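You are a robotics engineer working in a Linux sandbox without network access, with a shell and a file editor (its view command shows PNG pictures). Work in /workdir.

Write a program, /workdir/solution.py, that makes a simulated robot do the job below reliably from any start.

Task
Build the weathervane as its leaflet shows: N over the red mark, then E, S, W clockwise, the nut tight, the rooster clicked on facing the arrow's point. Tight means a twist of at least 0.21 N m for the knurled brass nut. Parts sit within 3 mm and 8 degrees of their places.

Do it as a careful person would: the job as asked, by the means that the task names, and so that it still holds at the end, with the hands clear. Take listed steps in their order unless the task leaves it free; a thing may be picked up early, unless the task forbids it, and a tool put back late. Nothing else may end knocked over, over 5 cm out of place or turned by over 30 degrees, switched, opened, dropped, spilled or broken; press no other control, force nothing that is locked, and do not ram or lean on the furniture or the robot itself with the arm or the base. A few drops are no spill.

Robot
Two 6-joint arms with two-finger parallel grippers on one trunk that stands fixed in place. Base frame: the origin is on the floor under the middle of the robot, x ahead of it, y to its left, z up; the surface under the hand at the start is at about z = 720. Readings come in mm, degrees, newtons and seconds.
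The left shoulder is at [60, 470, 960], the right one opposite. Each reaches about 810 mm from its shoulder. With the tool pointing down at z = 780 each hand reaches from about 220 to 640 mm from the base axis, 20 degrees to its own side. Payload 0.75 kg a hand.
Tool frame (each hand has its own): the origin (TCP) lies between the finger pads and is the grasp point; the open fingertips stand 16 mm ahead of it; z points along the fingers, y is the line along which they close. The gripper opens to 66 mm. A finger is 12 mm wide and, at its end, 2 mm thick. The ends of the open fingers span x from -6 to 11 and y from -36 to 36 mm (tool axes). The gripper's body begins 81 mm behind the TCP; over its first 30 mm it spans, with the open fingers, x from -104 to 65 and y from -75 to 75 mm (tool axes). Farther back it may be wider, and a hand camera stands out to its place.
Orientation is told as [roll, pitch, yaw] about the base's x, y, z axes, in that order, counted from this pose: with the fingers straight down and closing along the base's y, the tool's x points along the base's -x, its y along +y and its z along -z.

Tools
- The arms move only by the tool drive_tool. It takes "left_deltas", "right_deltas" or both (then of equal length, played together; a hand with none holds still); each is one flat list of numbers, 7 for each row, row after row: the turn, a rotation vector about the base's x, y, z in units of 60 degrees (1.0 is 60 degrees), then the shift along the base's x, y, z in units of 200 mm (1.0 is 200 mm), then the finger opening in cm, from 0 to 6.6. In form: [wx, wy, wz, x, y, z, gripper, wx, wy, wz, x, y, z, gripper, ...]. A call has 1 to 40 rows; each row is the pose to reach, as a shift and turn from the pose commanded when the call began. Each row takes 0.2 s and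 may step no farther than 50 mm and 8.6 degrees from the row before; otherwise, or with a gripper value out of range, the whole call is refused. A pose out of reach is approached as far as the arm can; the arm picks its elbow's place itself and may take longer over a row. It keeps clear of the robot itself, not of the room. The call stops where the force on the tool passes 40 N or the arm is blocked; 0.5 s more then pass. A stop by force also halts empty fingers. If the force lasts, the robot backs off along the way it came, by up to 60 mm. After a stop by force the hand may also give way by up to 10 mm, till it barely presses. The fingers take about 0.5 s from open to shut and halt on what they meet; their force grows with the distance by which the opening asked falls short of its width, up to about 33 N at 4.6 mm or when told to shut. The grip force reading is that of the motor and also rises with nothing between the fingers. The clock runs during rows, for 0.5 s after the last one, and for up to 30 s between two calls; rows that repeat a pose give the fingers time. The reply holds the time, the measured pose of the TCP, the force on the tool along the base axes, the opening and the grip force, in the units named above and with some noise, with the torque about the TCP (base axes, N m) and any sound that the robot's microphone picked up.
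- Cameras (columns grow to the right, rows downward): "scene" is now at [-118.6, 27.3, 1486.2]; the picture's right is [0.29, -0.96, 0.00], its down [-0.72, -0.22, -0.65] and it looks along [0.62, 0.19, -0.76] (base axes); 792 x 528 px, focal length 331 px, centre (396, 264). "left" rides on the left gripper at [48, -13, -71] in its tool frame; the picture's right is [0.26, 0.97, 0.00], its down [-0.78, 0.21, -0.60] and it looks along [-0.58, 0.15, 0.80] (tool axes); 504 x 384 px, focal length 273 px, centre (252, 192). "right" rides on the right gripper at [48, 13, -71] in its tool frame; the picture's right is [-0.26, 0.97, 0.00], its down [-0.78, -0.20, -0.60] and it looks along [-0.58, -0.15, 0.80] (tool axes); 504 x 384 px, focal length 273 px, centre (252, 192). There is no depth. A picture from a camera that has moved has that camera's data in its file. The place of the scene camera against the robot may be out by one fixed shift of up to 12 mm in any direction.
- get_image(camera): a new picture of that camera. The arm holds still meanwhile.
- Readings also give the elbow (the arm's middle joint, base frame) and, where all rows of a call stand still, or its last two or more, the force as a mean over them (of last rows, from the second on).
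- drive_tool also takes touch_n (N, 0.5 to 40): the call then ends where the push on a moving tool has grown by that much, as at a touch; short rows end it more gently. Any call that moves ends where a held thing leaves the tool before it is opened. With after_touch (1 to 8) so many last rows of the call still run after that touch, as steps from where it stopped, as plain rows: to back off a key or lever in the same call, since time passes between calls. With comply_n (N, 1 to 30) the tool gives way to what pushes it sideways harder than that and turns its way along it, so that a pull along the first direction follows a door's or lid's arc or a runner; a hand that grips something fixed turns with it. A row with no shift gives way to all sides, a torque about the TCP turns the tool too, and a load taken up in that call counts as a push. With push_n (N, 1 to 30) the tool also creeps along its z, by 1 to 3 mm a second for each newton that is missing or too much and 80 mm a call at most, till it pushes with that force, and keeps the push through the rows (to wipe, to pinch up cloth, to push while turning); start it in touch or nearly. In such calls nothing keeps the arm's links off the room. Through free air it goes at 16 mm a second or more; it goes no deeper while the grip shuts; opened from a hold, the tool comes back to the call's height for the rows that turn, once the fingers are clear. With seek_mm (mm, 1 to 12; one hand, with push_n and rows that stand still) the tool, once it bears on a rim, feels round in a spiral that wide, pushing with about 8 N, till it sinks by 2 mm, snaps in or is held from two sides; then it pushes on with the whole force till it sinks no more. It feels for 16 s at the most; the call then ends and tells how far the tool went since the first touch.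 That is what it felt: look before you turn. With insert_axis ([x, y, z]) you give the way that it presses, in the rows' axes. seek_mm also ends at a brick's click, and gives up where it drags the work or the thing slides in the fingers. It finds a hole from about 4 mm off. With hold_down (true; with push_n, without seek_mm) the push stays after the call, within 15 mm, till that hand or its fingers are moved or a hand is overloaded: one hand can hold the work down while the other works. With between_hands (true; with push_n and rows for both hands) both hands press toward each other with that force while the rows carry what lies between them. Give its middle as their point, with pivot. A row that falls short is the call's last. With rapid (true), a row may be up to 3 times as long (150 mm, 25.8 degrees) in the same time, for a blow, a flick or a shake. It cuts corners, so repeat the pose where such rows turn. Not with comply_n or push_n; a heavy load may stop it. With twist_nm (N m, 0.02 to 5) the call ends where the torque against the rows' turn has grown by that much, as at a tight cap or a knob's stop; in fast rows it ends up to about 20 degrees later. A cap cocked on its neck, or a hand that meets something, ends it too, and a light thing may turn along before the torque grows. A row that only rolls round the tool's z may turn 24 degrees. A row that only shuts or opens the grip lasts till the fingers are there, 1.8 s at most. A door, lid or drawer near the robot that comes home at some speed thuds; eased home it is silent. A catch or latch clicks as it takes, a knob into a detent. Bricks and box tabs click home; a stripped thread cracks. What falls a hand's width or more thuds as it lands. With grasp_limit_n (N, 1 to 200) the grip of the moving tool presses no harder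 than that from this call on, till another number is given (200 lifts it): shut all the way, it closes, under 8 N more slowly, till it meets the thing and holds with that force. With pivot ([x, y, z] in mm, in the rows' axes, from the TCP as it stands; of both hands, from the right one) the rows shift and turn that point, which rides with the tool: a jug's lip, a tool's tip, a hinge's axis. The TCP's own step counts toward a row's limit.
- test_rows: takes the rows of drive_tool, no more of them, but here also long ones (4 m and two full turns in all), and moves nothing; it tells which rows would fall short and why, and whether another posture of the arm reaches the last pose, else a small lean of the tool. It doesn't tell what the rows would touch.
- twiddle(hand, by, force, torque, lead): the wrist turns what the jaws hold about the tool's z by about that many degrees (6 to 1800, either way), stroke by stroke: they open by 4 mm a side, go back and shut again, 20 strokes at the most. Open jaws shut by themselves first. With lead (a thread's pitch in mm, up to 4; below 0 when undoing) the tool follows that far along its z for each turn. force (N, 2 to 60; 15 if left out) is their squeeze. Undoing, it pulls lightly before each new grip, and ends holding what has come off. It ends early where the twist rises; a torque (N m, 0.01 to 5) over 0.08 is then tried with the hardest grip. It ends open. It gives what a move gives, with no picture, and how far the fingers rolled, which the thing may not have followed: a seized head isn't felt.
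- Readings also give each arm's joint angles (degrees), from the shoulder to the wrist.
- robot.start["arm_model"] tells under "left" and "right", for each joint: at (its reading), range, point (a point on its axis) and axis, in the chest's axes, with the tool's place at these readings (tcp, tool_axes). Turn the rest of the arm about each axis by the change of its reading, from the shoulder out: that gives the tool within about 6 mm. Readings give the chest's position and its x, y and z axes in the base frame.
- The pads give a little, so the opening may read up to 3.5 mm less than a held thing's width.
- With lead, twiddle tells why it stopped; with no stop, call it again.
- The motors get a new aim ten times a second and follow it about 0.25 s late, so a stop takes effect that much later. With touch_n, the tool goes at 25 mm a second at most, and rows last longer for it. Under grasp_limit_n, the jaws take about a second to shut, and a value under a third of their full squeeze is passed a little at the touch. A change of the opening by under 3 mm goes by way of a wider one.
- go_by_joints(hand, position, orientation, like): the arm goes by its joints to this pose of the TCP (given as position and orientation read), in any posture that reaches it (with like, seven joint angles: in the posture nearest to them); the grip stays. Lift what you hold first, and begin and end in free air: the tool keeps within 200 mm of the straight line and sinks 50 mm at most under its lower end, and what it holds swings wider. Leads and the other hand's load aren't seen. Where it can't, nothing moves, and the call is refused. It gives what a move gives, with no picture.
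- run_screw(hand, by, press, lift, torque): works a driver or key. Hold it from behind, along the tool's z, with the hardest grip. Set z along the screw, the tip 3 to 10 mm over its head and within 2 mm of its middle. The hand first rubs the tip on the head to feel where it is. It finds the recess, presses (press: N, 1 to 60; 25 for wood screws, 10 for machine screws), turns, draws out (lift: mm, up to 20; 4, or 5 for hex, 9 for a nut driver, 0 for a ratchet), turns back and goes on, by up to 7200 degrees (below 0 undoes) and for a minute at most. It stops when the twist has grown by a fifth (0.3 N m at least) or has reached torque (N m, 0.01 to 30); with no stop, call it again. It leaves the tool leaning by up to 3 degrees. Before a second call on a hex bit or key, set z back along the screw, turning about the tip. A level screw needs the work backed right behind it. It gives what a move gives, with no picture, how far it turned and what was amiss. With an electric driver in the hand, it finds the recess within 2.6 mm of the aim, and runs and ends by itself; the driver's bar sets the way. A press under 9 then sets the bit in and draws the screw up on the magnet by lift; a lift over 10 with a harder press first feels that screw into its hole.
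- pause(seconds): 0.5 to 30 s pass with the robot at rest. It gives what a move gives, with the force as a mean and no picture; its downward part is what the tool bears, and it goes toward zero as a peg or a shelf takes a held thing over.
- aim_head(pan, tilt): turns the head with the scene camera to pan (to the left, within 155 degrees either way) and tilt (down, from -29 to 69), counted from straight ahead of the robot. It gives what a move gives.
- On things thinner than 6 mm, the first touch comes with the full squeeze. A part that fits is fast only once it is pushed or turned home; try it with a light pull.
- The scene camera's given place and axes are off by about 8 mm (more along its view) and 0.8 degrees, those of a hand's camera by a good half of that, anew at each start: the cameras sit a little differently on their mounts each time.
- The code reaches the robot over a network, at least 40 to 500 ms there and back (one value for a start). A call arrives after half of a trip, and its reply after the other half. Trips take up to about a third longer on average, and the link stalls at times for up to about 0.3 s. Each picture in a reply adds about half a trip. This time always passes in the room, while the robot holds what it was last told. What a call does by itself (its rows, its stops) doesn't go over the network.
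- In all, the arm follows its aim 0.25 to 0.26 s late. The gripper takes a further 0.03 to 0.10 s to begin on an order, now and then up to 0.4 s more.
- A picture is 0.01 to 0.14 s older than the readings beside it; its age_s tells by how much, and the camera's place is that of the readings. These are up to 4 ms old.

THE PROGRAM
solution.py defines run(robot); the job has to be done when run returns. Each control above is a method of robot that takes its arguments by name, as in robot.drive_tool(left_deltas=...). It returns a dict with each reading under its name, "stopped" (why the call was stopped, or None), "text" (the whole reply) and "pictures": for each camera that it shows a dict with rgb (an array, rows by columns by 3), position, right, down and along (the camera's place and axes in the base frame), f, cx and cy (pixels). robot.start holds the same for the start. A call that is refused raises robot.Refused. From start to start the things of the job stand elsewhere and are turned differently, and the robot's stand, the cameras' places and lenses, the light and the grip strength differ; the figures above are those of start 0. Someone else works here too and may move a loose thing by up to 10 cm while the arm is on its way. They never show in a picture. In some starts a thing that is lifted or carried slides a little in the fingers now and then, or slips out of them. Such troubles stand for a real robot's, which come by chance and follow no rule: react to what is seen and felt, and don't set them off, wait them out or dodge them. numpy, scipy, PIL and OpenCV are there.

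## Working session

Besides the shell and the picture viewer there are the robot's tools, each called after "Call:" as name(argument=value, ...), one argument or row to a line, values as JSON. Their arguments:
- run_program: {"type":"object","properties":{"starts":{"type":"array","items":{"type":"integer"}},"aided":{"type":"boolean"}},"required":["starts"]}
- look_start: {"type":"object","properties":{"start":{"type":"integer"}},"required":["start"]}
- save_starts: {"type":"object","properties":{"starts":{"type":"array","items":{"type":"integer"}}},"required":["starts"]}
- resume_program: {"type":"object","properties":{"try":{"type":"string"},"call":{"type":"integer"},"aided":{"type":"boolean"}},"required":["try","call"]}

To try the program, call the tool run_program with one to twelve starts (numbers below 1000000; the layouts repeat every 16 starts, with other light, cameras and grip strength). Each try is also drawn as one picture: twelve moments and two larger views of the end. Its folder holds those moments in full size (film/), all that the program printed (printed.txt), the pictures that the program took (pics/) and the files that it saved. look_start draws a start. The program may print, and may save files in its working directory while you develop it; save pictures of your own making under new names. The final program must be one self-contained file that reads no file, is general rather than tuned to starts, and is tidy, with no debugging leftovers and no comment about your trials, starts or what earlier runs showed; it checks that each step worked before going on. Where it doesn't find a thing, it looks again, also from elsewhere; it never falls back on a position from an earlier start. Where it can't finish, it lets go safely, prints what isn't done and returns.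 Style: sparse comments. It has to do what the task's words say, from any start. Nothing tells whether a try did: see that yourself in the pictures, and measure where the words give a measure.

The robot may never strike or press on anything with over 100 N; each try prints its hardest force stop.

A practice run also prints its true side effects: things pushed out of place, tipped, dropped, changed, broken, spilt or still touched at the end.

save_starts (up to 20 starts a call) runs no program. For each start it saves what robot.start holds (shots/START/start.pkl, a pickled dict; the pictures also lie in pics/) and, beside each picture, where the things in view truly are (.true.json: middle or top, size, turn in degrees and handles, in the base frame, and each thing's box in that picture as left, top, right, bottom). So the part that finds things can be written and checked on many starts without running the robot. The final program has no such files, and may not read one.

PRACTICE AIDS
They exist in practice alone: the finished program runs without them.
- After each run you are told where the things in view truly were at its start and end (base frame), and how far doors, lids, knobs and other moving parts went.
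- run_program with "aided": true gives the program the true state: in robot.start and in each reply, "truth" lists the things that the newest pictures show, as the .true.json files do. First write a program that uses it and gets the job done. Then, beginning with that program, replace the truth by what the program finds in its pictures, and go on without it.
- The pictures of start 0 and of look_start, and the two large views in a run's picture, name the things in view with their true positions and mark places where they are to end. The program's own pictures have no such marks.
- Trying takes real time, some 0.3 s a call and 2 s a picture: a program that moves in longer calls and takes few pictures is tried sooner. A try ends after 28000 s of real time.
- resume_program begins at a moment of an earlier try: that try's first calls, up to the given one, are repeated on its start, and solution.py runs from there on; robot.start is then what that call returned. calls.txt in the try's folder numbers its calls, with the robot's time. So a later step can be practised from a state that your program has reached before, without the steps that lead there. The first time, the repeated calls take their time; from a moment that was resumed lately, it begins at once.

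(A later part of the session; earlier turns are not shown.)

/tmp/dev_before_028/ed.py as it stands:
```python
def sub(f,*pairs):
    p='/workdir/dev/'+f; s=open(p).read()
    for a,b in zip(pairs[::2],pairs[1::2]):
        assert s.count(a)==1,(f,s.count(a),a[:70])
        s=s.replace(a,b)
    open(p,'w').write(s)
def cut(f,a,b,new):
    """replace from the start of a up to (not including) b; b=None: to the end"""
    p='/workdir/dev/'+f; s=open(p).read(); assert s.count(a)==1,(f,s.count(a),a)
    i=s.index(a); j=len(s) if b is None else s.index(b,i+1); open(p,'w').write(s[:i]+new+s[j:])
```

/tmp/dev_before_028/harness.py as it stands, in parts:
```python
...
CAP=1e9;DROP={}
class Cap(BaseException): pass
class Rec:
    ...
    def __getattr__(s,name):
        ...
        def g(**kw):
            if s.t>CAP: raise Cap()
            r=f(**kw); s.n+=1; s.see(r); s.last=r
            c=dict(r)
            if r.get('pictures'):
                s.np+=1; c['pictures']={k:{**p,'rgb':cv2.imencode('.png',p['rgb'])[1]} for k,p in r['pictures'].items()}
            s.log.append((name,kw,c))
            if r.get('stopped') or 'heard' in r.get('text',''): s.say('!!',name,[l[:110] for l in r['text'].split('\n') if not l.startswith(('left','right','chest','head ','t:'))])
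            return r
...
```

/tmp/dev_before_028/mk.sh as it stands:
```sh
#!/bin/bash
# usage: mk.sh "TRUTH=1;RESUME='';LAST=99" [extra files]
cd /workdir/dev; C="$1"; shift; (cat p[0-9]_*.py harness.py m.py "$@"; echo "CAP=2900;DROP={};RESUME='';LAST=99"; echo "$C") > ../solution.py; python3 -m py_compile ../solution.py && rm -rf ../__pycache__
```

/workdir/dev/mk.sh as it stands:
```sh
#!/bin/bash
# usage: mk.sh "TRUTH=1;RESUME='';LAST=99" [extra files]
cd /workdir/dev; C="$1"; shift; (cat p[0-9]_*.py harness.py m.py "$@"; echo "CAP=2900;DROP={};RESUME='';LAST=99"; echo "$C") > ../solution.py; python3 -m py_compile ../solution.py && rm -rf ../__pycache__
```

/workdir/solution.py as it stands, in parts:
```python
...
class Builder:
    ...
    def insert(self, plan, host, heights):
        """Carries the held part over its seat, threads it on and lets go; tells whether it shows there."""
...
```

```bash
cd /workdir/dev; cat > /tmp/e.py <<'E'
import sys; sys.path.insert(0,'/workdir/dev')
from ed import *
sub('harness.py',"            if s.t>CAP: raise Cap()\n","            if CAP<1e8 and (s.t>CAP or _time.time()-s.t0>4100 or any(t['centre'][2]<400 for t in s.truth.values())): raise Cap()\n")
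E
python3 /tmp/e.py; ./mk.sh "RESUME='';LAST=99;CAP=3300;DROP={'large ball':.4,'nut':.3,'cross':.5,'arrow':.5,'small ball':.15,'cupola':.3,'roof':.3,'letter':.15,'rooster':.15}"; tail -2 ../solution.py
```

```text
CAP=2900;DROP={};RESUME='';LAST=99
RESUME='';LAST=99;CAP=3300;DROP={'large ball':.4,'nut':.3,'cross':.5,'arrow':.5,'small ball':.15,'cupola':.3,'roof':.3,'letter':.15,'rooster':.15}
```

Call:
run_program(
  starts=[112,113,114,115,116,117,118,119,120,121,122,123],
  aided=true,
)

```text
start 112: the program ran to its end; ended at 1468 s after 509 calls; force stops 3, the hardest at 40 N; side effects: vane bead on the floor; picture: runs/028_start112/film.png
truly, at the start (base frame, mm): weathervane base middle [490.0, 10.0, 831.0], turned -90.0 degrees; louvred cupola middle [555.0, 114.0, 755.0], turned 0.0 degrees; copper roof middle [555.0, 253.0, 746.0], turned -91.0 degrees; large copper ball middle [504.0, 182.0, 743.0], turned -177.0 degrees; compass cross middle [370.0, 180.0, 737.0], turned -90.0 degrees; small copper ball middle [267.0, -187.0, 730.0], turned -33.0 degrees; north letter middle [323.0, -120.0, 754.0], turned -90.0 degrees; east letter middle [385.0, -190.0, 754.0], turned -90.0 degrees; south letter middle [323.0, -190.0, 754.0], turned -90.0 degrees; west letter middle [385.0, -120.0, 754.0], turned -90.0 degrees; vane arrow middle [519.0, -204.0, 746.0], turned 76.0 degrees; knurled brass nut middle [351.0, -69.0, 736.0], turned -78.0 degrees; painted rooster middle [460.0, -149.0, 777.0], turned -90.0 degrees; grey parts board middle [420.0, 10.0, 730.0], turned -90.0 degrees
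truly, at the end (base frame, mm): weathervane base middle [363.0, -8.0, 831.0], turned -73.0 degrees; louvred cupola middle [363.0, -9.0, 775.0], turned 17.0 degrees; copper roof middle [363.0, -8.0, 818.0], turned 15.0 degrees; large copper ball middle [363.0, -8.0, 849.0], turned -56.0 degrees; compass cross middle [364.0, -9.0, 871.0], turned 107.0 degrees; small copper ball middle [27.0, -391.0, 12.0], turned -121.0 degrees; north letter middle [323.0, -121.0, 754.0], turned -90.0 degrees; east letter middle [385.0, -191.0, 754.0], turned -90.0 degrees; south letter middle [323.0, -191.0, 754.0], turned -90.0 degrees; west letter middle [385.0, -121.0, 754.0], turned -90.0 degrees; vane arrow middle [519.0, -205.0, 746.0], turned 76.0 degrees; knurled brass nut middle [444.0, 234.0, 736.0], turned 7.0 degrees; painted rooster middle [460.0, -150.0, 777.0], turned -90.0 degrees; long-staffed vintage flag cloth middle [624.0, 555.0, 1067.0]
truly, parts that move: table tool drawer slides from 0 (shut) to 300 (open) mm: 0 at the start, 0 to 0 on the way, 0 at the end
Setback: the large ball slipped out of the left hand
Setback: the fingers didn't get the large ball
Setback: the fingers didn't get the large ball
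Setback: the fingers didn't get the large ball
Setback: the large ball isn't where it was
Setback: the cross slipped out of the left hand
Setback: the small ball slipped out of the right hand
CAP
509 calls ["the small ball isn't on", "the nut isn't on", "the nut isn't known to be tight", "the N isn't in its slot", "the E isn't in its slot", "the S isn't in its slot", "the W isn't in its slot", "the arrow isn't on", "the rooster isn't on"]

start 113: the program ran to its end; ended at 678 s after 243 calls; force stops 0; side effects: none; picture: runs/028_start113/film.png
truly, at the start (base frame, mm): weathervane base middle [488.0, 11.0, 831.0], turned -90.0 degrees; louvred cupola middle [544.0, 114.0, 755.0], turned 11.0 degrees; copper roof middle [502.0, 231.0, 746.0], turned -90.0 degrees; large copper ball middle [283.0, -11.0, 743.0], turned -15.0 degrees; compass cross middle [367.0, 180.0, 737.0], turned -90.0 degrees; small copper ball middle [369.0, -72.0, 739.0], turned 105.0 degrees; north letter middle [321.0, -120.0, 754.0], turned -90.0 degrees; east letter middle [383.0, -190.0, 754.0], turned -90.0 degrees; south letter middle [321.0, -190.0, 754.0], turned -90.0 degrees; west letter middle [383.0, -120.0, 754.0], turned -90.0 degrees; vane arrow middle [523.0, -149.0, 746.0], turned -90.0 degrees; knurled brass nut middle [410.0, -249.0, 736.0], turned -166.0 degrees; painted rooster middle [458.0, -149.0, 777.0], turned -90.0 degrees; grey parts board middle [418.0, 11.0, 730.0], turned -90.0 degrees
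truly, at the end (base frame, mm): weathervane base middle [378.0, 10.0, 831.0], turned -91.0 degrees; louvred cupola middle [574.0, 99.0, 757.0], turned 2.0 degrees; copper roof middle [502.0, 231.0, 746.0], turned -90.0 degrees; large copper ball middle [282.0, -11.0, 743.0], turned -15.0 degrees; compass cross middle [367.0, 181.0, 737.0], turned -90.0 degrees; small copper ball middle [419.0, 235.0, 739.0], turned 179.0 degrees; north letter middle [321.0, -120.0, 754.0], turned -90.0 degrees; east letter middle [383.0, -189.0, 754.0], turned -90.0 degrees; south letter middle [321.0, -190.0, 754.0], turned -90.0 degrees; west letter middle [383.0, -119.0, 754.0], turned -90.0 degrees; vane arrow middle [523.0, -149.0, 746.0], turned -72.0 degrees; knurled brass nut middle [410.0, -249.0, 736.0], turned -166.0 degrees; painted rooster middle [458.0, -149.0, 777.0], turned -90.0 degrees; long-staffed vintage flag cloth middle [624.0, 555.0, 1067.0]
truly, parts that move: table tool drawer slides from 0 (shut) to 300 (open) mm: 0 at the start, 0 to 0 on the way, 0 at the end
Setback: the cupola slipped out of the left hand
Setback: no grip brings the cupola to its place
Setback: no grip brings the cupola to its place
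Setback: no grip brings the cupola to its place
Setback: no grip brings the cupola to its place
Setback: no grip brings the cupola to its place
Gave up: no grip brings the cupola to its place
243 calls ["the cupola isn't on", "the roof isn't on", "the large ball isn't on", "the cross isn't on", "the small ball isn't on", "the nut isn't on", "the nut isn't known to be tight", "the N isn't in its slot", "the E isn't in its slot", "the S isn't in its slot", "the W isn't in its slot", "the arrow isn't on", "the rooster isn't on"]

start 114: the program ran to its end; ended at 687 s after 306 calls; force stops 0; side effects: vane nut on the floor; picture: runs/028_start114/film.png
truly, at the start (base frame, mm): weathervane base middle [451.0, 165.0, 831.0], turned -45.0 degrees; louvred cupola middle [350.0, 449.0, 746.0], turned 9.0 degrees; copper roof middle [306.0, 331.0, 746.0], turned -45.0 degrees; large copper ball middle [515.0, -132.0, 743.0], turned -7.0 degrees; compass cross middle [246.0, 200.0, 737.0], turned -45.0 degrees; small copper ball middle [541.0, 326.0, 730.0], turned 36.0 degrees; north letter middle [425.0, -45.0, 754.0], turned -45.0 degrees; east letter middle [518.0, -50.0, 754.0], turned -45.0 degrees; south letter middle [474.0, -94.0, 754.0], turned -45.0 degrees; west letter middle [468.0, -1.0, 754.0], turned -45.0 degrees; vane arrow middle [589.0, 77.0, 746.0], turned -45.0 degrees; knurled brass nut middle [353.0, -10.0, 736.0], turned 50.0 degrees; painted rooster middle [542.0, 32.0, 777.0], turned -45.0 degrees; grey parts board middle [401.0, 116.0, 730.0], turned -45.0 degrees; single flag base middle [470.0, 364.0, 741.0], turned -45.0 degrees
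truly, at the end (base frame, mm): weathervane base middle [373.0, 116.0, 831.0], turned -29.0 degrees; louvred cupola middle [373.0, 115.0, 775.0], turned 151.0 degrees; copper roof middle [373.0, 115.0, 818.0], turned -29.0 degrees; large copper ball middle [372.0, 116.0, 849.0], turned -40.0 degrees; compass cross middle [373.0, 116.0, 871.0], turned -29.0 degrees; small copper ball middle [373.0, 115.0, 889.0], turned 14.0 degrees; north letter middle [425.0, -45.0, 754.0], turned -45.0 degrees; east letter middle [518.0, -51.0, 754.0], turned -45.0 degrees; south letter middle [474.0, -94.0, 754.0], turned -45.0 degrees; west letter middle [469.0, -1.0, 754.0], turned -45.0 degrees; vane arrow middle [589.0, 77.0, 746.0], turned -45.0 degrees; knurled brass nut middle [398.0, -455.0, 7.0], turned -6.0 degrees; painted rooster middle [558.0, -2.0, 777.0], turned -60.0 degrees; long-staffed vintage flag cloth middle [155.0, 656.0, 1067.0]; single flag base middle [470.0, 364.0, 741.0], turned -45.0 degrees
truly, parts that move: table tool drawer slides from 0 (shut) to 300 (open) mm: 0 at the start, 0 to 0 on the way, 0 at the end
Setback: the cross slipped out of the left hand
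Setback: the nut slipped out of the left hand
CAP
306 calls ["the nut isn't on", "the nut isn't known to be tight", "the N isn't in its slot", "the E isn't in its slot", "the S isn't in its slot", "the W isn't in its slot", "the arrow isn't on", "the rooster isn't on"]

start 115: the program ran to its end; ended at 1916 s after 826 calls; force stops 0; side effects: none; picture: runs/028_start115/film.png
truly, at the start (base frame, mm): weathervane base middle [490.0, 61.0, 832.0], turned -88.0 degrees; louvred cupola middle [358.0, 13.0, 755.0], turned 27.0 degrees; copper roof middle [497.0, 278.0, 746.0], turned -88.0 degrees; large copper ball middle [370.0, 85.0, 743.0], turned -88.0 degrees; compass cross middle [366.0, 225.0, 737.0], turned -88.0 degrees; small copper ball middle [534.0, -30.0, 739.0], turned 16.0 degrees; north letter middle [328.0, -76.0, 754.0], turned -88.0 degrees; east letter middle [393.0, -143.0, 754.0], turned -88.0 degrees; south letter middle [330.0, -145.0, 754.0], turned -88.0 degrees; west letter middle [390.0, -73.0, 754.0], turned -88.0 degrees; vane arrow middle [370.0, -257.0, 737.0], turned 4.0 degrees; knurled brass nut middle [463.0, -179.0, 736.0], turned 166.0 degrees; painted rooster middle [466.0, -100.0, 777.0], turned -88.0 degrees; grey parts board middle [422.0, 57.0, 731.0], turned -88.0 degrees; single flag base middle [640.0, 125.0, 741.0], turned -90.0 degrees
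truly, at the end (base frame, mm): weathervane base middle [405.0, 57.0, 831.0], turned -73.0 degrees; louvred cupola middle [405.0, 57.0, 775.0], turned 17.0 degrees; copper roof middle [405.0, 57.0, 818.0], turned 17.0 degrees; large copper ball middle [405.0, 57.0, 849.0], turned -47.0 degrees; compass cross middle [405.0, 57.0, 871.0], turned -73.0 degrees; small copper ball middle [405.0, 57.0, 889.0], turned 174.0 degrees; north letter middle [342.0, 37.0, 892.0], turned 17.0 degrees; east letter middle [386.0, 120.0, 892.0], turned -72.0 degrees; south letter middle [469.0, 75.0, 892.0], turned 17.0 degrees; west letter middle [424.0, -7.0, 892.0], turned -73.0 degrees; vane arrow middle [405.0, 57.0, 934.0], turned -73.0 degrees; knurled brass nut middle [405.0, 57.0, 906.0], turned 146.0 degrees; painted rooster middle [406.0, 60.0, 988.0], turned -73.0 degrees; long-staffed vintage flag cloth middle [624.0, 555.0, 1067.0]
truly, parts that move: table tool drawer slides from 0 (shut) to 300 (open) mm: 0 at the start, 0 to 0 on the way, 0 at the end
Setback: the large ball slipped out of the right hand
Setback: the cross slipped out of the left hand
Setback: the nut slipped out of the right hand
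Setback: the nut isn't where it was
826 calls []

start 116: the program ran to its end; ended at 2354 s after 786 calls; force stops 0; side effects: none; picture: runs/028_start116/film.png
truly, at the start (base frame, mm): weathervane base middle [478.0, 106.0, 831.0], turned -15.0 degrees; louvred cupola middle [306.0, 117.0, 755.0], turned -180.0 degrees; copper roof middle [536.0, 311.0, 746.0], turned 47.0 degrees; large copper ball middle [363.0, 44.0, 743.0], turned 134.0 degrees; compass cross middle [370.0, 280.0, 737.0], turned -90.0 degrees; small copper ball middle [259.0, -15.0, 730.0], turned 162.0 degrees; north letter middle [323.0, -20.0, 754.0], turned -90.0 degrees; east letter middle [385.0, -90.0, 754.0], turned -90.0 degrees; south letter middle [323.0, -90.0, 754.0], turned -90.0 degrees; west letter middle [385.0, -20.0, 754.0], turned -90.0 degrees; vane arrow middle [422.0, -76.0, 746.0], turned -93.0 degrees; knurled brass nut middle [265.0, 40.0, 727.0], turned -129.0 degrees; painted rooster middle [460.0, -49.0, 777.0], turned -90.0 degrees; grey parts board middle [420.0, 110.0, 730.0], turned -90.0 degrees; single flag base middle [640.0, 225.0, 741.0], turned -90.0 degrees
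truly, at the end (base frame, mm): weathervane base middle [457.0, 170.0, 831.0], turned -32.0 degrees; louvred cupola middle [457.0, 169.0, 775.0], turned 149.0 degrees; copper roof middle [456.0, 170.0, 818.0], turned 59.0 degrees; large copper ball middle [456.0, 169.0, 849.0], turned 113.0 degrees; compass cross middle [456.0, 170.0, 871.0], turned -122.0 degrees; small copper ball middle [456.0, 170.0, 889.0], turned 124.0 degrees; north letter middle [421.0, 113.0, 892.0], turned 58.0 degrees; east letter middle [385.0, -90.0, 754.0], turned -90.0 degrees; south letter middle [421.0, 193.0, 877.0], turned 64.0 degrees; west letter middle [512.0, 135.0, 892.0], turned -32.0 degrees; vane arrow middle [422.0, -76.0, 746.0], turned -93.0 degrees; knurled brass nut middle [457.0, 170.0, 906.0], turned 142.0 degrees; painted rooster middle [460.0, -49.0, 777.0], turned -90.0 degrees; long-staffed vintage flag cloth middle [624.0, 655.0, 1067.0]
truly, parts that move: table tool drawer slides from 0 (shut) to 300 (open) mm: 0 at the start, 0 to 0 on the way, 0 at the end
Setback: the nut slipped out of the left hand
Setback: the S slipped out of the left hand
Setback: the S is nowhere to be seen
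Setback: the S is nowhere to be seen
Setback: the S is nowhere to be seen
Setback: the S is nowhere to be seen
Setback: the S is nowhere to be seen
Gave up: the S is nowhere to be seen
786 calls ["the E isn't in its slot", "the S isn't in its slot", "the arrow isn't on", "the rooster isn't on"]

start 117: the program ran to its end; ended at 1735 s after 785 calls; force stops 0; side effects: none; picture: runs/028_start117/film.png
truly, at the start (base frame, mm): weathervane base middle [486.0, 16.0, 831.0], turned -89.0 degrees; louvred cupola middle [505.0, 137.0, 755.0], turned -89.0 degrees; copper roof middle [589.0, 258.0, 742.0], turned 91.0 degrees; large copper ball middle [494.0, 237.0, 743.0], turned -88.0 degrees; compass cross middle [365.0, 185.0, 737.0], turned -89.0 degrees; small copper ball middle [313.0, -50.0, 739.0], turned 78.0 degrees; north letter middle [321.0, -115.0, 754.0], turned -89.0 degrees; east letter middle [383.0, -185.0, 754.0], turned -89.0 degrees; south letter middle [321.0, -185.0, 754.0], turned -89.0 degrees; west letter middle [383.0, -115.0, 754.0], turned -89.0 degrees; vane arrow middle [523.0, -143.0, 746.0], turned -89.0 degrees; knurled brass nut middle [414.0, -245.0, 736.0], turned 10.0 degrees; painted rooster middle [458.0, -143.0, 777.0], turned -89.0 degrees; grey parts board middle [416.0, 16.0, 730.0], turned -89.0 degrees; single flag base middle [640.0, 125.0, 741.0], turned -90.0 degrees
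truly, at the end (base frame, mm): weathervane base middle [380.0, 30.0, 831.0], turned -91.0 degrees; louvred cupola middle [380.0, 30.0, 775.0], turned -92.0 degrees; copper roof middle [380.0, 30.0, 818.0], turned 90.0 degrees; large copper ball middle [380.0, 30.0, 849.0], turned -175.0 degrees; compass cross middle [380.0, 30.0, 871.0], turned -91.0 degrees; small copper ball middle [380.0, 30.0, 889.0], turned -17.0 degrees; north letter middle [314.0, 31.0, 892.0], turned 1.0 degrees; east letter middle [380.0, 96.0, 892.0], turned -90.0 degrees; south letter middle [446.0, 30.0, 892.0], turned 0.0 degrees; west letter middle [379.0, -36.0, 892.0], turned -91.0 degrees; vane arrow middle [380.0, 30.0, 934.0], turned -91.0 degrees; knurled brass nut middle [380.0, 30.0, 906.0], turned 74.0 degrees; painted rooster middle [381.0, 33.0, 988.0], turned -91.0 degrees; long-staffed vintage flag cloth middle [624.0, 555.0, 1067.0]
truly, parts that move: table tool drawer slides from 0 (shut) to 300 (open) mm: 0 at the start, 0 to 0 on the way, 0 at the end
Setback: the roof slipped out of the left hand
Setback: the cross slipped out of the left hand
Setback: the S has shifted too far in the fingers
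Setback: the arrow slipped out of the right hand
785 calls []

start 118: the program ran to its end; ended at 1666 s after 746 calls; force stops 0; side effects: none; picture: runs/028_start118/film.png
truly, at the start (base frame, mm): weathervane base middle [488.0, 133.0, 832.0], turned -88.0 degrees; louvred cupola middle [503.0, 253.0, 755.0], turned -88.0 degrees; copper roof middle [584.0, 368.0, 742.0], turned 72.0 degrees; large copper ball middle [264.0, 48.0, 734.0], turned -51.0 degrees; compass cross middle [362.0, 298.0, 737.0], turned -88.0 degrees; small copper ball middle [378.0, 180.0, 739.0], turned -128.0 degrees; north letter middle [326.0, -3.0, 755.0], turned -88.0 degrees; east letter middle [390.0, -71.0, 755.0], turned -88.0 degrees; south letter middle [328.0, -73.0, 755.0], turned -88.0 degrees; west letter middle [388.0, -1.0, 754.0], turned -88.0 degrees; vane arrow middle [529.0, -26.0, 746.0], turned -88.0 degrees; knurled brass nut middle [279.0, -72.0, 732.0], turned -143.0 degrees; painted rooster middle [464.0, -27.0, 777.0], turned -88.0 degrees; grey parts board middle [418.0, 130.0, 731.0], turned -88.0 degrees
truly, at the end (base frame, mm): weathervane base middle [459.0, 133.0, 831.0], turned -117.0 degrees; louvred cupola middle [459.0, 132.0, 775.0], turned -118.0 degrees; copper roof middle [459.0, 132.0, 818.0], turned -117.0 degrees; large copper ball middle [459.0, 132.0, 849.0], turned 26.0 degrees; compass cross middle [459.0, 133.0, 871.0], turned 63.0 degrees; small copper ball middle [459.0, 132.0, 889.0], turned -153.0 degrees; north letter middle [400.0, 163.0, 892.0], turned -27.0 degrees; east letter middle [489.0, 192.0, 892.0], turned -117.0 degrees; south letter middle [518.0, 103.0, 892.0], turned -28.0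 degrees; west letter middle [429.0, 74.0, 892.0], turned -117.0 degrees; vane arrow middle [459.0, 133.0, 934.0], turned -118.0 degrees; knurled brass nut middle [459.0, 133.0, 906.0], turned 68.0 degrees; painted rooster middle [460.0, 136.0, 988.0], turned -118.0 degrees; long-staffed vintage flag cloth middle [624.0, 655.0, 1067.0]
truly, parts that move: table tool drawer slides from 0 (shut) to 300 (open) mm: 0 at the start, 0 to 0 on the way, 0 at the end
Setback: the nut slipped out of the left hand
Setback: the roof slipped out of the left hand
Setback: the nut is upside down and slid past its thread
746 calls []

start 119: the program ran to its end; ended at 1648 s after 740 calls; force stops 0; side effects: none; picture: runs/028_start119/film.png
truly, at the start (base frame, mm): weathervane base middle [490.0, 10.0, 831.0], turned -90.0 degrees; louvred cupola middle [507.0, 219.0, 755.0], turned 83.0 degrees; copper roof middle [604.0, 239.0, 743.0], turned 30.0 degrees; large copper ball middle [537.0, 107.0, 743.0], turned 159.0 degrees; compass cross middle [370.0, 180.0, 737.0], turned -90.0 degrees; small copper ball middle [266.0, -248.0, 730.0], turned 42.0 degrees; north letter middle [323.0, -120.0, 754.0], turned -90.0 degrees; east letter middle [385.0, -190.0, 754.0], turned -90.0 degrees; south letter middle [323.0, -190.0, 754.0], turned -90.0 degrees; west letter middle [385.0, -120.0, 754.0], turned -90.0 degrees; vane arrow middle [531.0, -177.0, 746.0], turned 94.0 degrees; knurled brass nut middle [452.0, -283.0, 727.0], turned -173.0 degrees; painted rooster middle [460.0, -149.0, 777.0], turned -90.0 degrees; grey parts board middle [420.0, 10.0, 730.0], turned -90.0 degrees; single flag base middle [640.0, 125.0, 741.0], turned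 -90.0 degrees
truly, at the end (base frame, mm): weathervane base middle [365.0, 12.0, 831.0], turned -59.0 degrees; louvred cupola middle [364.0, 11.0, 775.0], turned -149.0 degrees; copper roof middle [365.0, 12.0, 818.0], turned 30.0 degrees; large copper ball middle [365.0, 11.0, 849.0], turned 115.0 degrees; compass cross middle [365.0, 12.0, 871.0], turned 120.0 degrees; small copper ball middle [365.0, 13.0, 889.0], turned -155.0 degrees; north letter middle [308.0, -21.0, 892.0], turned 31.0 degrees; east letter middle [331.0, 69.0, 892.0], turned -60.0 degrees; south letter middle [422.0, 46.0, 892.0], turned 30.0 degrees; west letter middle [398.0, -45.0, 892.0], turned -59.0 degrees; vane arrow middle [365.0, 12.0, 934.0], turned -59.0 degrees; knurled brass nut middle [365.0, 12.0, 906.0], turned 89.0 degrees; painted rooster middle [363.0, 14.0, 988.0], turned -61.0 degrees; long-staffed vintage flag cloth middle [624.0, 555.0, 1067.0]
truly, parts that move: table tool drawer slides from 0 (shut) to 300 (open) mm: 0 at the start, 0 to 0 on the way, 0 at the end
Setback: the large ball slipped out of the left hand
Setback: the cross slipped out of the left hand
Setback: the arrow slipped out of the right hand
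740 calls []

start 120: the program ran to its end; ended at 1922 s after 867 calls; force stops 0; side effects: none; picture: runs/028_start120/film.png
truly, at the start (base frame, mm): weathervane base middle [481.0, 12.0, 831.0], turned -89.0 degrees; louvred cupola middle [498.0, 132.0, 755.0], turned -89.0 degrees; copper roof middle [555.0, 237.0, 745.0], turned 166.0 degrees; large copper ball middle [572.0, 135.0, 734.0], turned 172.0 degrees; compass cross middle [357.0, 179.0, 737.0], turned -89.0 degrees; small copper ball middle [495.0, -95.0, 739.0], turned -163.0 degrees; north letter middle [317.0, -122.0, 754.0], turned -89.0 degrees; east letter middle [381.0, -191.0, 754.0], turned -89.0 degrees; south letter middle [319.0, -192.0, 754.0], turned -89.0 degrees; west letter middle [379.0, -121.0, 754.0], turned -89.0 degrees; vane arrow middle [290.0, -130.0, 746.0], turned 89.0 degrees; knurled brass nut middle [356.0, 26.0, 736.0], turned -47.0 degrees; painted rooster middle [455.0, -148.0, 777.0], turned -89.0 degrees; grey parts board middle [411.0, 10.0, 730.0], turned -89.0 degrees; single flag base middle [640.0, 125.0, 741.0], turned -90.0 degrees
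truly, at the end (base frame, mm): weathervane base middle [328.0, 9.0, 831.0], turned -102.0 degrees; louvred cupola middle [328.0, 9.0, 775.0], turned -101.0 degrees; copper roof middle [328.0, 9.0, 818.0], turned 169.0 degrees; large copper ball middle [328.0, 9.0, 849.0], turned 91.0 degrees; compass cross middle [409.0, 232.0, 737.0], turned 102.0 degrees; small copper ball middle [494.0, -95.0, 739.0], turned -163.0 degrees; north letter middle [317.0, -122.0, 754.0], turned -89.0 degrees; east letter middle [381.0, -191.0, 754.0], turned -89.0 degrees; south letter middle [319.0, -192.0, 754.0], turned -89.0 degrees; west letter middle [379.0, -121.0, 754.0], turned -89.0 degrees; vane arrow middle [414.0, -167.0, 746.0], turned 90.0 degrees; knurled brass nut middle [518.0, -211.0, 736.0], turned 127.0 degrees; painted rooster middle [458.0, -139.0, 776.0], turned -88.0 degrees; long-staffed vintage flag cloth middle [623.0, 555.0, 1067.0]
truly, parts that move: table tool drawer slides from 0 (shut) to 300 (open) mm: 0 at the start, 0 to 0 on the way, 0 at the end
Setback: the arrow slipped out of the right hand
Setback: the fingers didn't get the arrow
Setback: the large ball slipped out of the left hand
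Setback: the large ball has shifted too far in the fingers
Setback: the large ball doesn't sit right
Setback: the cross slipped out of the left hand
Setback: the cross slipped out of the left hand
Setback: no grip brings the cross to its place
Setback: no grip brings the cross to its place
Setback: no grip brings the cross to its place
Setback: no grip brings the cross to its place
Gave up: no grip brings the cross to its place
867 calls ["the cross isn't on", "the small ball isn't on", "the nut isn't on", "the nut isn't known to be tight", "the N isn't in its slot", "the E isn't in its slot", "the S isn't in its slot", "the W isn't in its slot", "the arrow isn't on", "the rooster isn't on"]

start 121: the program ran to its end; ended at 2126 s after 854 calls; force stops 0; side effects: none; picture: runs/028_start121/film.png
truly, at the start (base frame, mm): weathervane base middle [540.0, 160.0, 831.0], turned -90.0 degrees; louvred cupola middle [585.0, 283.0, 755.0], turned -179.0 degrees; copper roof middle [555.0, 380.0, 746.0], turned -90.0 degrees; large copper ball middle [331.0, -99.0, 743.0], turned 130.0 degrees; compass cross middle [420.0, 330.0, 737.0], turned -90.0 degrees; small copper ball middle [306.0, 131.0, 730.0], turned -35.0 degrees; north letter middle [373.0, 30.0, 754.0], turned -90.0 degrees; east letter middle [435.0, -40.0, 754.0], turned -90.0 degrees; south letter middle [373.0, -40.0, 754.0], turned -90.0 degrees; west letter middle [435.0, 30.0, 754.0], turned -90.0 degrees; vane arrow middle [575.0, 0.0, 746.0], turned -90.0 degrees; knurled brass nut middle [379.0, 197.0, 736.0], turned -131.0 degrees; painted rooster middle [510.0, 1.0, 777.0], turned -90.0 degrees; grey parts board middle [470.0, 160.0, 730.0], turned -90.0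 degrees; single flag base middle [690.0, 275.0, 741.0], turned -90.0 degrees; table tool drawer middle [492.0, 280.0, 608.0], slid to 0.0 (shut 0.0, open 300.0)
truly, at the end (base frame, mm): weathervane base middle [505.0, 222.0, 831.0], turned -124.0 degrees; louvred cupola middle [506.0, 222.0, 775.0], turned 147.0 degrees; copper roof middle [505.0, 222.0, 818.0], turned -124.0 degrees; large copper ball middle [505.0, 222.0, 849.0], turned 33.0 degrees; compass cross middle [505.0, 221.0, 871.0], turned 56.0 degrees; small copper ball middle [505.0, 221.0, 889.0], turned -160.0 degrees; north letter middle [451.0, 258.0, 892.0], turned -34.0 degrees; east letter middle [542.0, 276.0, 892.0], turned -124.0 degrees; south letter middle [560.0, 185.0, 892.0], turned -34.0 degrees; west letter middle [432.0, 30.0, 754.0], turned -90.0 degrees; vane arrow middle [469.0, -64.0, 746.0], turned -81.0 degrees; knurled brass nut middle [505.0, 222.0, 906.0], turned -127.0 degrees; painted rooster middle [472.0, 49.0, 751.0], turned -123.0 degrees
truly, parts that move: table tool drawer slides from 0 (shut) to 300 (open) mm: 0 at the start, 0 to 0 on the way, 0 at the end
Setback: the rooster slipped out of the left hand
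Setback: the nut slipped out of the left hand
Setback: the N doesn't sit right
Setback: the S slipped out of the left hand
Setback: no grip brings the W to its place
Setback: no grip brings the W to its place
Setback: no grip brings the W to its place
Setback: no grip brings the W to its place
Setback: no grip brings the W to its place
Setback: no grip brings the W to its place
Gave up: no grip brings the W to its place
854 calls ["the W isn't in its slot", "the arrow isn't on", "the rooster isn't on"]

start 122: the program ran to its end; ended at 2556 s after 1023 calls; force stops 0; side effects: none; picture: runs/028_start122/film.png
truly, at the start (base frame, mm): weathervane base middle [449.0, 124.0, 831.0], turned 42.0 degrees; louvred cupola middle [410.0, 240.0, 755.0], turned -45.0 degrees; copper roof middle [384.0, 360.0, 745.0], turned 120.0 degrees; large copper ball middle [420.0, -123.0, 734.0], turned -55.0 degrees; compass cross middle [276.0, 177.0, 737.0], turned -45.0 degrees; small copper ball middle [574.0, 96.0, 739.0], turned 115.0 degrees; north letter middle [455.0, -69.0, 754.0], turned -45.0 degrees; east letter middle [548.0, -74.0, 754.0], turned -45.0 degrees; south letter middle [504.0, -118.0, 754.0], turned -45.0 degrees; west letter middle [499.0, -25.0, 754.0], turned -45.0 degrees; vane arrow middle [510.0, -83.0, 746.0], turned 133.0 degrees; knurled brass nut middle [363.0, -23.0, 736.0], turned 134.0 degrees; painted rooster middle [572.0, 8.0, 777.0], turned -45.0 degrees; grey parts board middle [431.0, 92.0, 730.0], turned -45.0 degrees; single flag base middle [506.0, 329.0, 741.0], turned -45.0 degrees
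truly, at the end (base frame, mm): weathervane base middle [348.0, 97.0, 831.0], turned -3.0 degrees; louvred cupola middle [348.0, 96.0, 775.0], turned -4.0 degrees; copper roof middle [348.0, 97.0, 818.0], turned -93.0 degrees; large copper ball middle [348.0, 97.0, 849.0], turned -13.0 degrees; compass cross middle [348.0, 97.0, 871.0], turned -93.0 degrees; small copper ball middle [348.0, 96.0, 889.0], turned 108.0 degrees; north letter middle [345.0, 31.0, 892.0], turned 87.0 degrees; east letter middle [282.0, 100.0, 892.0], turned -3.0 degrees; south letter middle [351.0, 163.0, 892.0], turned 87.0 degrees; west letter middle [414.0, 93.0, 892.0], turned -3.0 degrees; vane arrow middle [349.0, 97.0, 934.0], turned -4.0 degrees; knurled brass nut middle [348.0, 97.0, 906.0], turned 79.0 degrees; painted rooster middle [493.0, 29.0, 735.0], turned -85.0 degrees; long-staffed vintage flag cloth middle [190.0, 621.0, 1067.0]
truly, parts that move: table tool drawer slides from 0 (shut) to 300 (open) mm: 0 at the start, 0 to 0 on the way, 0 at the end
Setback: the cupola slipped out of the left hand
Setback: the roof slipped out of the left hand
Setback: the S has shifted too far in the fingers
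Setback: the S has shifted too far in the fingers
Setback: the rooster slipped out of the left hand
Setback: the fingers didn't get the rooster
Setback: no grip brings the rooster to its place
Setback: no grip brings the rooster to its place
Setback: no grip brings the rooster to its place
Setback: no grip brings the rooster to its place
Gave up: no grip brings the rooster to its place
1023 calls ["the rooster isn't on"]

start 123: the program ran to its end; ended at 2406 s after 929 calls; force stops 0; side effects: vane arrow was dropped, not set down; vane cupola was dropped, not set down; vane cross was dropped, not set down; picture: runs/028_start123/film.png
truly, at the start (base frame, mm): weathervane base middle [482.0, -5.0, 831.0], turned -90.0 degrees; louvred cupola middle [502.0, 115.0, 755.0], turned -90.0 degrees; copper roof middle [497.0, 215.0, 746.0], turned -90.0 degrees; large copper ball middle [607.0, 257.0, 734.0], turned -156.0 degrees; compass cross middle [362.0, 165.0, 737.0], turned -90.0 degrees; small copper ball middle [578.0, 168.0, 730.0], turned -18.0 degrees; north letter middle [315.0, -135.0, 754.0], turned -90.0 degrees; east letter middle [377.0, -205.0, 754.0], turned -90.0 degrees; south letter middle [315.0, -205.0, 754.0], turned -90.0 degrees; west letter middle [377.0, -135.0, 754.0], turned -90.0 degrees; vane arrow middle [517.0, -165.0, 746.0], turned -90.0 degrees; knurled brass nut middle [393.0, -48.0, 736.0], turned 111.0 degrees; painted rooster middle [452.0, -164.0, 777.0], turned -90.0 degrees; grey parts board middle [412.0, -5.0, 730.0], turned -90.0 degrees; single flag base middle [640.0, 125.0, 741.0], turned -90.0 degrees
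truly, at the end (base frame, mm): weathervane base middle [371.0, 10.0, 831.0], turned -80.0 degrees; louvred cupola middle [371.0, 10.0, 775.0], turned 100.0 degrees; copper roof middle [372.0, 10.0, 818.0], turned 10.0 degrees; large copper ball middle [371.0, 10.0, 849.0], turned 127.0 degrees; compass cross middle [372.0, 10.0, 871.0], turned -81.0 degrees; small copper ball middle [372.0, 10.0, 889.0], turned -115.0 degrees; north letter middle [306.0, -1.0, 892.0], turned 10.0 degrees; east letter middle [361.0, 75.0, 892.0], turned -81.0 degrees; south letter middle [436.0, 21.0, 892.0], turned 9.0 degrees; west letter middle [382.0, -55.0, 892.0], turned -81.0 degrees; vane arrow middle [371.0, 10.0, 934.0], turned -81.0 degrees; knurled brass nut middle [371.0, 10.0, 906.0], turned 6.0 degrees; painted rooster middle [371.0, 12.0, 989.0], turned -81.0 degrees; long-staffed vintage flag cloth middle [624.0, 555.0, 1067.0]
truly, parts that move: table tool drawer slides from 0 (shut) to 300 (open) mm: 0 at the start, 0 to 0 on the way, 0 at the end
Setback: the fingers didn't get the cupola
Setback: the cupola slipped out of the left hand
Setback: the cross slipped out of the left hand
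Setback: the arrow slipped out of the right hand
Setback: the rooster slipped out of the right hand
929 calls []
```

```bash
cd /workdir; f(){ echo == $1; awk "/$2/{p=1} p" runs/028_start$1/trace.txt | grep -E "DROP|RAISE|seek|found|took|carry|no relay|set down|BUG|lifted" | head -$3 | sed -E 's/([LR]\.[a-zA-Z]+:[-0-9]+ ){5,}/.. /; s/([a-zA-Z]+:[0-9]+\/[0-9]+ ){2,}//' | cut -c1-190; }; f 120 "DROP cross" 22; f 113 "DROP cupola" 7; f 122 "DROP rooster" 18; f 121 "DROP rooster" 5;  f 121 "DROP S" 14
```

```text
== 120
[559 1284s 1850r] DROP cross row 18 of 25 at [ 285.6   72.9 1094.2]
[560 1290s 1858r] RAISE the cross slipped out of the left hand 
[587 1356s 1928r]  seek cross cross true [272.0, 110.0, 737.0] yaw 168.0 tilt 0 z [729.0, 745.0]
[592 1373s 1947r]  found cross .. err [1. 1. 0.] yaw -0 lean 0/0
[599 1386s 1960r] took cross L0 w24 x0(-0.6) open 23.1 L.cro:71 err [-0.2 -0.3  0.2]
[601 1387s 1964r]  lifted L.cro:76 in hand [ 0.  -0.   1.  -0.1 -0.1 -0.3] 23.1
[603 1393s 1972r] RAISE the cross slipped out of the left hand 
[630 1456s 2037r]  seek cross cross true [283.0, 179.0, 737.0] yaw -122.0 tilt 180 z [729.0, 745.0]
[635 1471s 2052r]  found cross .. err [1. 1. 1.] yaw -3 lean 180/180
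[635 1471s 2052r] no relay cross False
[635 1471s 2052r] no relay cross True
[635 1471s 2053r] carry cross L170 w33 x-0(2.1) spare 8 to (479.9 163.9 744.7 y10.4 l179.7)
[645 1493s 2068r] took cross L170 w33 x-0(2.1) open 32.8 L.cro:73 err [ 0.2 -0.2  0.8]
[647 1495s 2073r]  lifted L.cro:74 in hand [-0.   0.1 -1.3 -0.3 -0.1 -0.1] 32.8
[656 1510s 2093r]  set down L.cro:67 (482.5 162.1 746.1 y166.9 l178.9) cross true [484.0, 159.0, 737.0] yaw 13.0 tilt 180 z [729.0, 745.0]
[656 1510s 2093r] no relay cross False
[656 1510s 2093r] no relay cross True
[656 1510s 2094r] carry cross L171 w33 x-0(1.7) spare 8 to (427.4 237.1 745.6 y-13.1 l178.9)
[664 1527s 2107r] took cross L171 w33 x-0(1.7) open 32.6 L.cro:77 err [-0.   0.7  0.1]
[666 1529s 2110r]  lifted L.cro:81 in hand [-0.1  0.   0.2 -0.4 -0.3 -0.1] 32.6
[674 1544s 2127r]  set down L.cro:80 (427.9 236.3 745.8 y165.2 l179.3) cross true [430.0, 234.0, 737.0] yaw -168.0 tilt 180 z [729.0, 745.0]
[674 1544s 2127r] no relay cross False
== 113
[95 264s 573r] DROP cupola row 2 of 17 at [535.   96.1 893.8]
[96 269s 578r] RAISE the cupola slipped out of the left hand 
[125 335s 660r]  seek cupola R.arr:77 R.arr:82 roo:71/3747 cupola true [574.0, 99.0, 757.0] yaw 2.0 tilt 58 z [720.0, 795.0]
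[150 422s 845r]  found cupola .. err [  17. -101.   -5.] yaw -0 lean 12/58
[150 422s 845r] no relay cupola False
[150 422s 845r] no relay cupola True
[150 422s 846r] RAISE no grip brings the cupola to its place 
== 122
[863 1988s 2850r] DROP rooster row 7 of 25 at [ 519.2   28.9 1024.2]
[864 1994s 2857r] RAISE the rooster slipped out of the left hand 
[892 2083s 2945r]  seek rooster rooster true [485.0, 31.0, 735.0] yaw -87.0 tilt 94 z [723.0, 746.0]
[905 2130s 3016r]  found rooster .. err [-0.  1. -0.] yaw 2 lean 94/94
[905 2130s 3016r] no relay rooster False
[905 2130s 3016r] no relay rooster True
[905 2130s 3017r] carry rooster L103 w53 x11(12.4) spare 8 to (425.4 283.6 738.6 y-85.5 l94.0)
[913 2163s 3039r] RAISE the fingers didn't get the rooster L.roo:67
[944 2274s 3149r] no relay rooster False
[944 2274s 3149r] no relay rooster True
[944 2274s 3150r] RAISE no grip brings the rooster to its place 
[970 2363s 3266r] no relay rooster False
[970 2363s 3266r] no relay rooster True
[970 2363s 3266r] RAISE no grip brings the rooster to its place 
[996 2455s 3381r] no relay rooster False
[996 2455s 3381r] no relay rooster True
[996 2455s 3381r] RAISE no grip brings the rooster to its place 
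[1022 2547s 3497r] no relay rooster False
== 121
[74 222s 531r] DROP rooster row 2 of 20 at [514.8   5.3 873.2]
[75 227s 537r] RAISE the rooster slipped out of the left hand 
[110 314s 638r]  seek rooster L.W:70 L.W:34 arr:30/2318 arr:30/2318 R.arr:56 R.arr:70 rooster true [471.0, 48.0, 752.0] yaw -121.0 tilt 68 z [705.0, 798.0]
[125 406s 824r]  found rooster .. err [-0.  0.  1.] yaw 18 lean 68/68
[132 451s 1086r] took base L45 w8 x0(3.6) open 7.7 L.bas:76 L.cup:- err [ 0.5  0.1 -0.2]
== 121
[574 1383s 2176r] DROP S row 4 of 17 at [426.8 -16.5 896.9]
[575 1388s 2180r] RAISE the S slipped out of the left hand 
[601 1453s 2239r]  seek S S true [407.0, -76.0, 731.0] yaw -165.0 tilt 90 z [729.0, 734.0]
[631 1577s 2393r]  found S .. err [-2.  1.  0.] yaw 0 lean 90/90
[639 1610s 2413r] took E L20 w5 x0(-0.3) open 3.5 .. err [-0.2  0.3 -0.3]
[641 1612s 2417r]  lifted L.E:71 in hand [-0.5  0.5 -0.1  0.9 -1.4  0.1] 3.5
[655 1637s 2448r]   pressed (4,) {'seek_mm': 3} moved [ -1.4  -1.1 -11.3]
[662 1643s 2460r] carry S R50 w25 x0(13.2) spare 13 to (380.9 -38.1 728.9 y-89.6 l0.1)
[674 1670s 2484r] took S R50 w25 x0(13.2) open 24.0 R.S:69 R.W:- R.arr:- R.roo:- err [ 0.6 -0.   1. ]
[676 1672s 2487r]  lifted R.S:70 in hand [ 0.   1.1  0.9  2.4 -0.8 -2.7] 24.0
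[699 1704s 2547r]  set down  (381.3 -37.8 729.0 y-87.7 l1.1) S true [373.0, -39.0, 754.0] yaw -88.0 tilt 0 z [729.0, 779.0]
[707 1720s 2562r] took S L30 w5 x0(4.0) open 4.0 L.S:69 L.W:- L.arr:- L.roo:- err [-0.7 -0.3  0.1]
[709 1722s 2566r]  lifted L.S:68 in hand [-1.  -0.9  0.7 -1.3 -0.  -0.3] 4.0
[732 1753s 2616r] no relay W False
```

```bash
cd /workdir; f(){ echo == $1; awk "/$2/{p=1} p" runs/028_start$1/trace.txt | grep -E "DROP|RAISE|seek |found|took|carry|no relay|set down|BUG|lifted|unsettled|!!|thread|cands $4" | head -$3 | sed -E 's/([LR]\.[a-zA-Z]+:[-0-9]+ ){5,}/.. /; s/([a-zA-Z]+:[0-9]+\/[0-9]+ ){2,}//' | cut -c1-200; }; f 112 "DROP large" 30 zz; f 120 "DROP large" 20 zz; f 113 "DROP cupola" 16 cup
```

```text
== 112
[171 463s 881r] DROP large ball row 10 of 17 at [ 381.9   -1.4 1014.9]
[172 468s 886r] !! drive_tool ['heard: thud']
[172 468s 886r] RAISE the large ball slipped out of the left hand 
[199 552s 968r]  seek large ball large ball true [592.0, 92.0, 736.0] yaw 32.0 tilt 90 z [713.0, 760.0]
[222 636s 1091r]  found large ball .. err [1. 1. 0.] yaw 0 lean 89/90
[222 636s 1091r] no relay large ball False
[222 636s 1091r] no relay large ball True
[222 636s 1093r] carry large ball L101 w34 x0(1.6) spare 8 to (529.9 161.5 746.7 y71.7 l89.4)
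[229 653s 1105r] RAISE the fingers didn't get the large ball L.lar:74
[254 737s 1171r] no relay large ball False
[254 737s 1172r] no relay large ball True
[254 737s 1173r] carry large ball L105 w36 x0(1.8) spare 8 to (528.0 171.8 746.5 y116.6 l88.9)
[266 770s 1193r] RAISE the fingers didn't get the large ball L.lar:51
[291 854s 1256r] no relay large ball False
[291 854s 1256r] no relay large ball True
[291 854s 1257r] carry large ball L104 w36 x-0(2.8) spare 8 to (528.6 170.6 747.1 y107.0 l91.4)
[296 872s 1269r] !! drive_tool ['stops so far: 1, the hardest at 40 N', 'stopped in row 5 (left hand): the force on the tool passed its limit at 40 N (the readings are from after the ']
[298 876s 1272r] !! drive_tool ['stops so far: 2, the hardest at 40 N', 'stopped in row 5 (left hand): the force on the tool passed its limit at 40 N (the readings are from after the ']
[303 883s 1278r] !! drive_tool ['stops so far: 3, the hardest at 40 N', 'stopped in row 2 (left hand): the force on the tool passed its limit at 40 N (the readings are from after the ']
[309 894s 1287r] RAISE the fingers didn't get the large ball L.lar:49
[334 975s 1358r] no relay large ball False
[334 975s 1358r] no relay large ball True
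[334 975s 1359r] carry large ball L113 w36 x-0(6.9) spare 8 to (528.6 170.3 747.9 y105.4 l95.0)
[337 992s 1371r] RAISE the large ball isn't where it was L.lar:40
[362 1078s 1440r]  seek large ball large ball true [592.0, 89.0, 736.0] yaw -15.0 tilt 90 z [713.0, 760.0]
[369 1110s 1465r]  found large ball .. err [1. 0. 0.] yaw 0 lean 89/90
[369 1110s 1466r] no relay large ball False
[369 1110s 1472r] carry large ball L90 w28 x0(15.2) spare 13 to (529.9 189.2 746.4 y45.0 l90.0)
[374 1129s 1485r] took large ball L90 w28 x0(15.2) open 27.7 L.lar:88 err [-0.3  0.1  0.1]
[376 1132s 1489r]  lifted L.lar:79 in hand [ 0.7  0.2 -0.1  0.3 -0.4  1.7] 27.7
== 120
[263 607s 1047r] DROP large ball row 9 of 23 at [459.   52.5 921.8]
[264 612s 1053r] !! drive_tool ['heard: thud']
[264 612s 1053r] RAISE the large ball slipped out of the left hand 
[295 683s 1114r]  seek large ball R.roo:63 R.roo:65 large ball true [390.0, 169.0, 745.0] yaw -24.0 tilt 90 z [722.0, 769.0]
[307 722s 1149r]  found large ball .. err [-0.  0.  1.] yaw 0 lean 27/90
[318 752s 1176r] took large ball L10 w36 x0(7.7) open 33.7 L.lar:46 L.cro:- err [ 0.4 -0.4  0.4]
[320 754s 1179r]  lifted L.lar:33 in hand [ 0.2  0.4  0.5 -0.2 -0.3  0.3] 33.7
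[334 789s 1225r] !! drive_tool ['the left tool went since the first touch: [-4.5, -4.8, -5.5]', 'stopped in row 2 (left hand): it sank and bears again, or is held from two sides; the commanded pose is
[339 797s 1239r]   unsettled [-8.2 -4.3 -0.6] [-65.2  32.2  69.9   8.3  69.1  86.1] [-13.4, 7.7, -3.0]
[344 804s 1249r]  thread False [ 7.8  9.2 19.7  1.5 -0.1 -0.6] [2.4, -4.4, -0.5] T(17 -15 130 y-163 l134)
[359 821s 1273r] RAISE the large ball has shifted too far in the fingers 
[400 922s 1363r] took large ball L25 w36 x0(0.0) open 34.4 L.lar:67 err [-0.7  0.  -0.1]
[402 924s 1367r]  lifted L.lar:69 in hand [-0.  -2.1  0.8 -1.9 -1.9 -0.6] 34.4
[417 960s 1419r] !! drive_tool ['the left tool went since the first touch: [12.0, 3.8, -9.4]', 'stopped in row 2 (left hand): it sank and bears again, or is held from two sides; the commanded pose is 
[422 968s 1434r]   unsettled [ 8.4  5.4 -0.3] [-65.3  23.3  88.7  23.7  45.3 -50.4] [10.4, -1.5, 4.5]
[424 972s 1444r] !! drive_tool ['the left tool went since the first touch: [7.4, 4.5, -5.8]', 'stopped in row 2 (left hand): it sank and bears again, or is held from two sides; the commanded pose is n
[427 977s 1454r]  thread True [-7.5 13.8  1.4  1.2 -0.1  0.9] [11.8, -4.1, 8.3] T(-5 20 111 y-86 l146)
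[432 981s 1463r] RAISE the large ball doesn't sit right 
[458 1048s 1531r]  seek large ball large ball true [524.0, -35.0, 745.0] yaw -22.0 tilt 90 z [722.0, 769.0]
[477 1108s 1594r]  found large ball .. err [ 1. -1.  1.] yaw 0 lean 90/90
== 113
[95 264s 573r] DROP cupola row 2 of 17 at [535.   96.1 893.8]
[96 269s 578r] RAISE the cupola slipped out of the left hand 
[125 335s 660r]  seek cupola R.arr:77 R.arr:82 roo:71/3747 cupola true [574.0, 99.0, 757.0] yaw 2.0 tilt 58 z [720.0, 795.0]
[130 348s 676r]   cands cupola  14 [(35, -26, -169, 0, 4), (23, -98, -167, 10, 8), (22, 65, -168, 1, 9)]
[130 348s 679r]   cands cupola tumbled 14 [(33, -82, -191, 39, 90), (27, -21, -141, 29, 91), (25, -15, -193, 29, 87)]
[130 348s 685r]   cands cupola propped 14 [(36, 70, -83, 35, 80), (21, 24, -44, 85, 145), (21, 29, -75, 51, 51)]
[137 369s 711r]   cands cupola  17 [(28, -19, -73, 15, 9), (23, -30, -112, 8, 2), (20, -11, -72, 12, 10)]
[137 369s 714r]   cands cupola tumbled 17 [(21, -37, -71, 39, 86), (17, 23, -74, 43, 95), (17, 79, -85, 24, 81)]
[137 369s 718r]   cands cupola propped 17 [(22, -12, -112, 21, 18), (22, -33, -113, 62, 163), (21, -25, -112, 14, 16)]
[141 381s 738r]   cands cupola  19 [(27, -28, -112, 10, 1), (27, -20, -74, 18, 1), (26, 39, -75, 18, 9)]
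[141 381s 743r]   cands cupola tumbled 19 [(26, 19, -71, 48, 98), (25, 53, -78, 43, 90), (25, -3, -101, 54, 95)]
[141 381s 753r]   cands cupola propped 19 [(25, -11, -79, 77, 164), (23, 13, -77, 49, 69), (21, 2, -113, 32, 60)]
[146 403s 782r]   cands cupola  21 [(50, 15, 178, 6, 11), (49, 16, 178, 1, 3), (44, 72, 178, 7, 13)]
[146 403s 798r]   cands cupola tumbled 21 [(51, -13, 171, 33, 89), (51, 38, 176, 32, 91), (49, 16, 146, 26, 79)]
[150 422s 831r]   cands cupola  23 [(51, 16, 179, 0, 2), (51, 16, 178, 1, 3), (44, 72, 179, 4, 5)]
[150 422s 844r]   cands cupola tumbled 23 [(52, -89, 139, 29, 72), (52, 14, 203, 27, 89), (51, 38, 179, 30, 92)]
```

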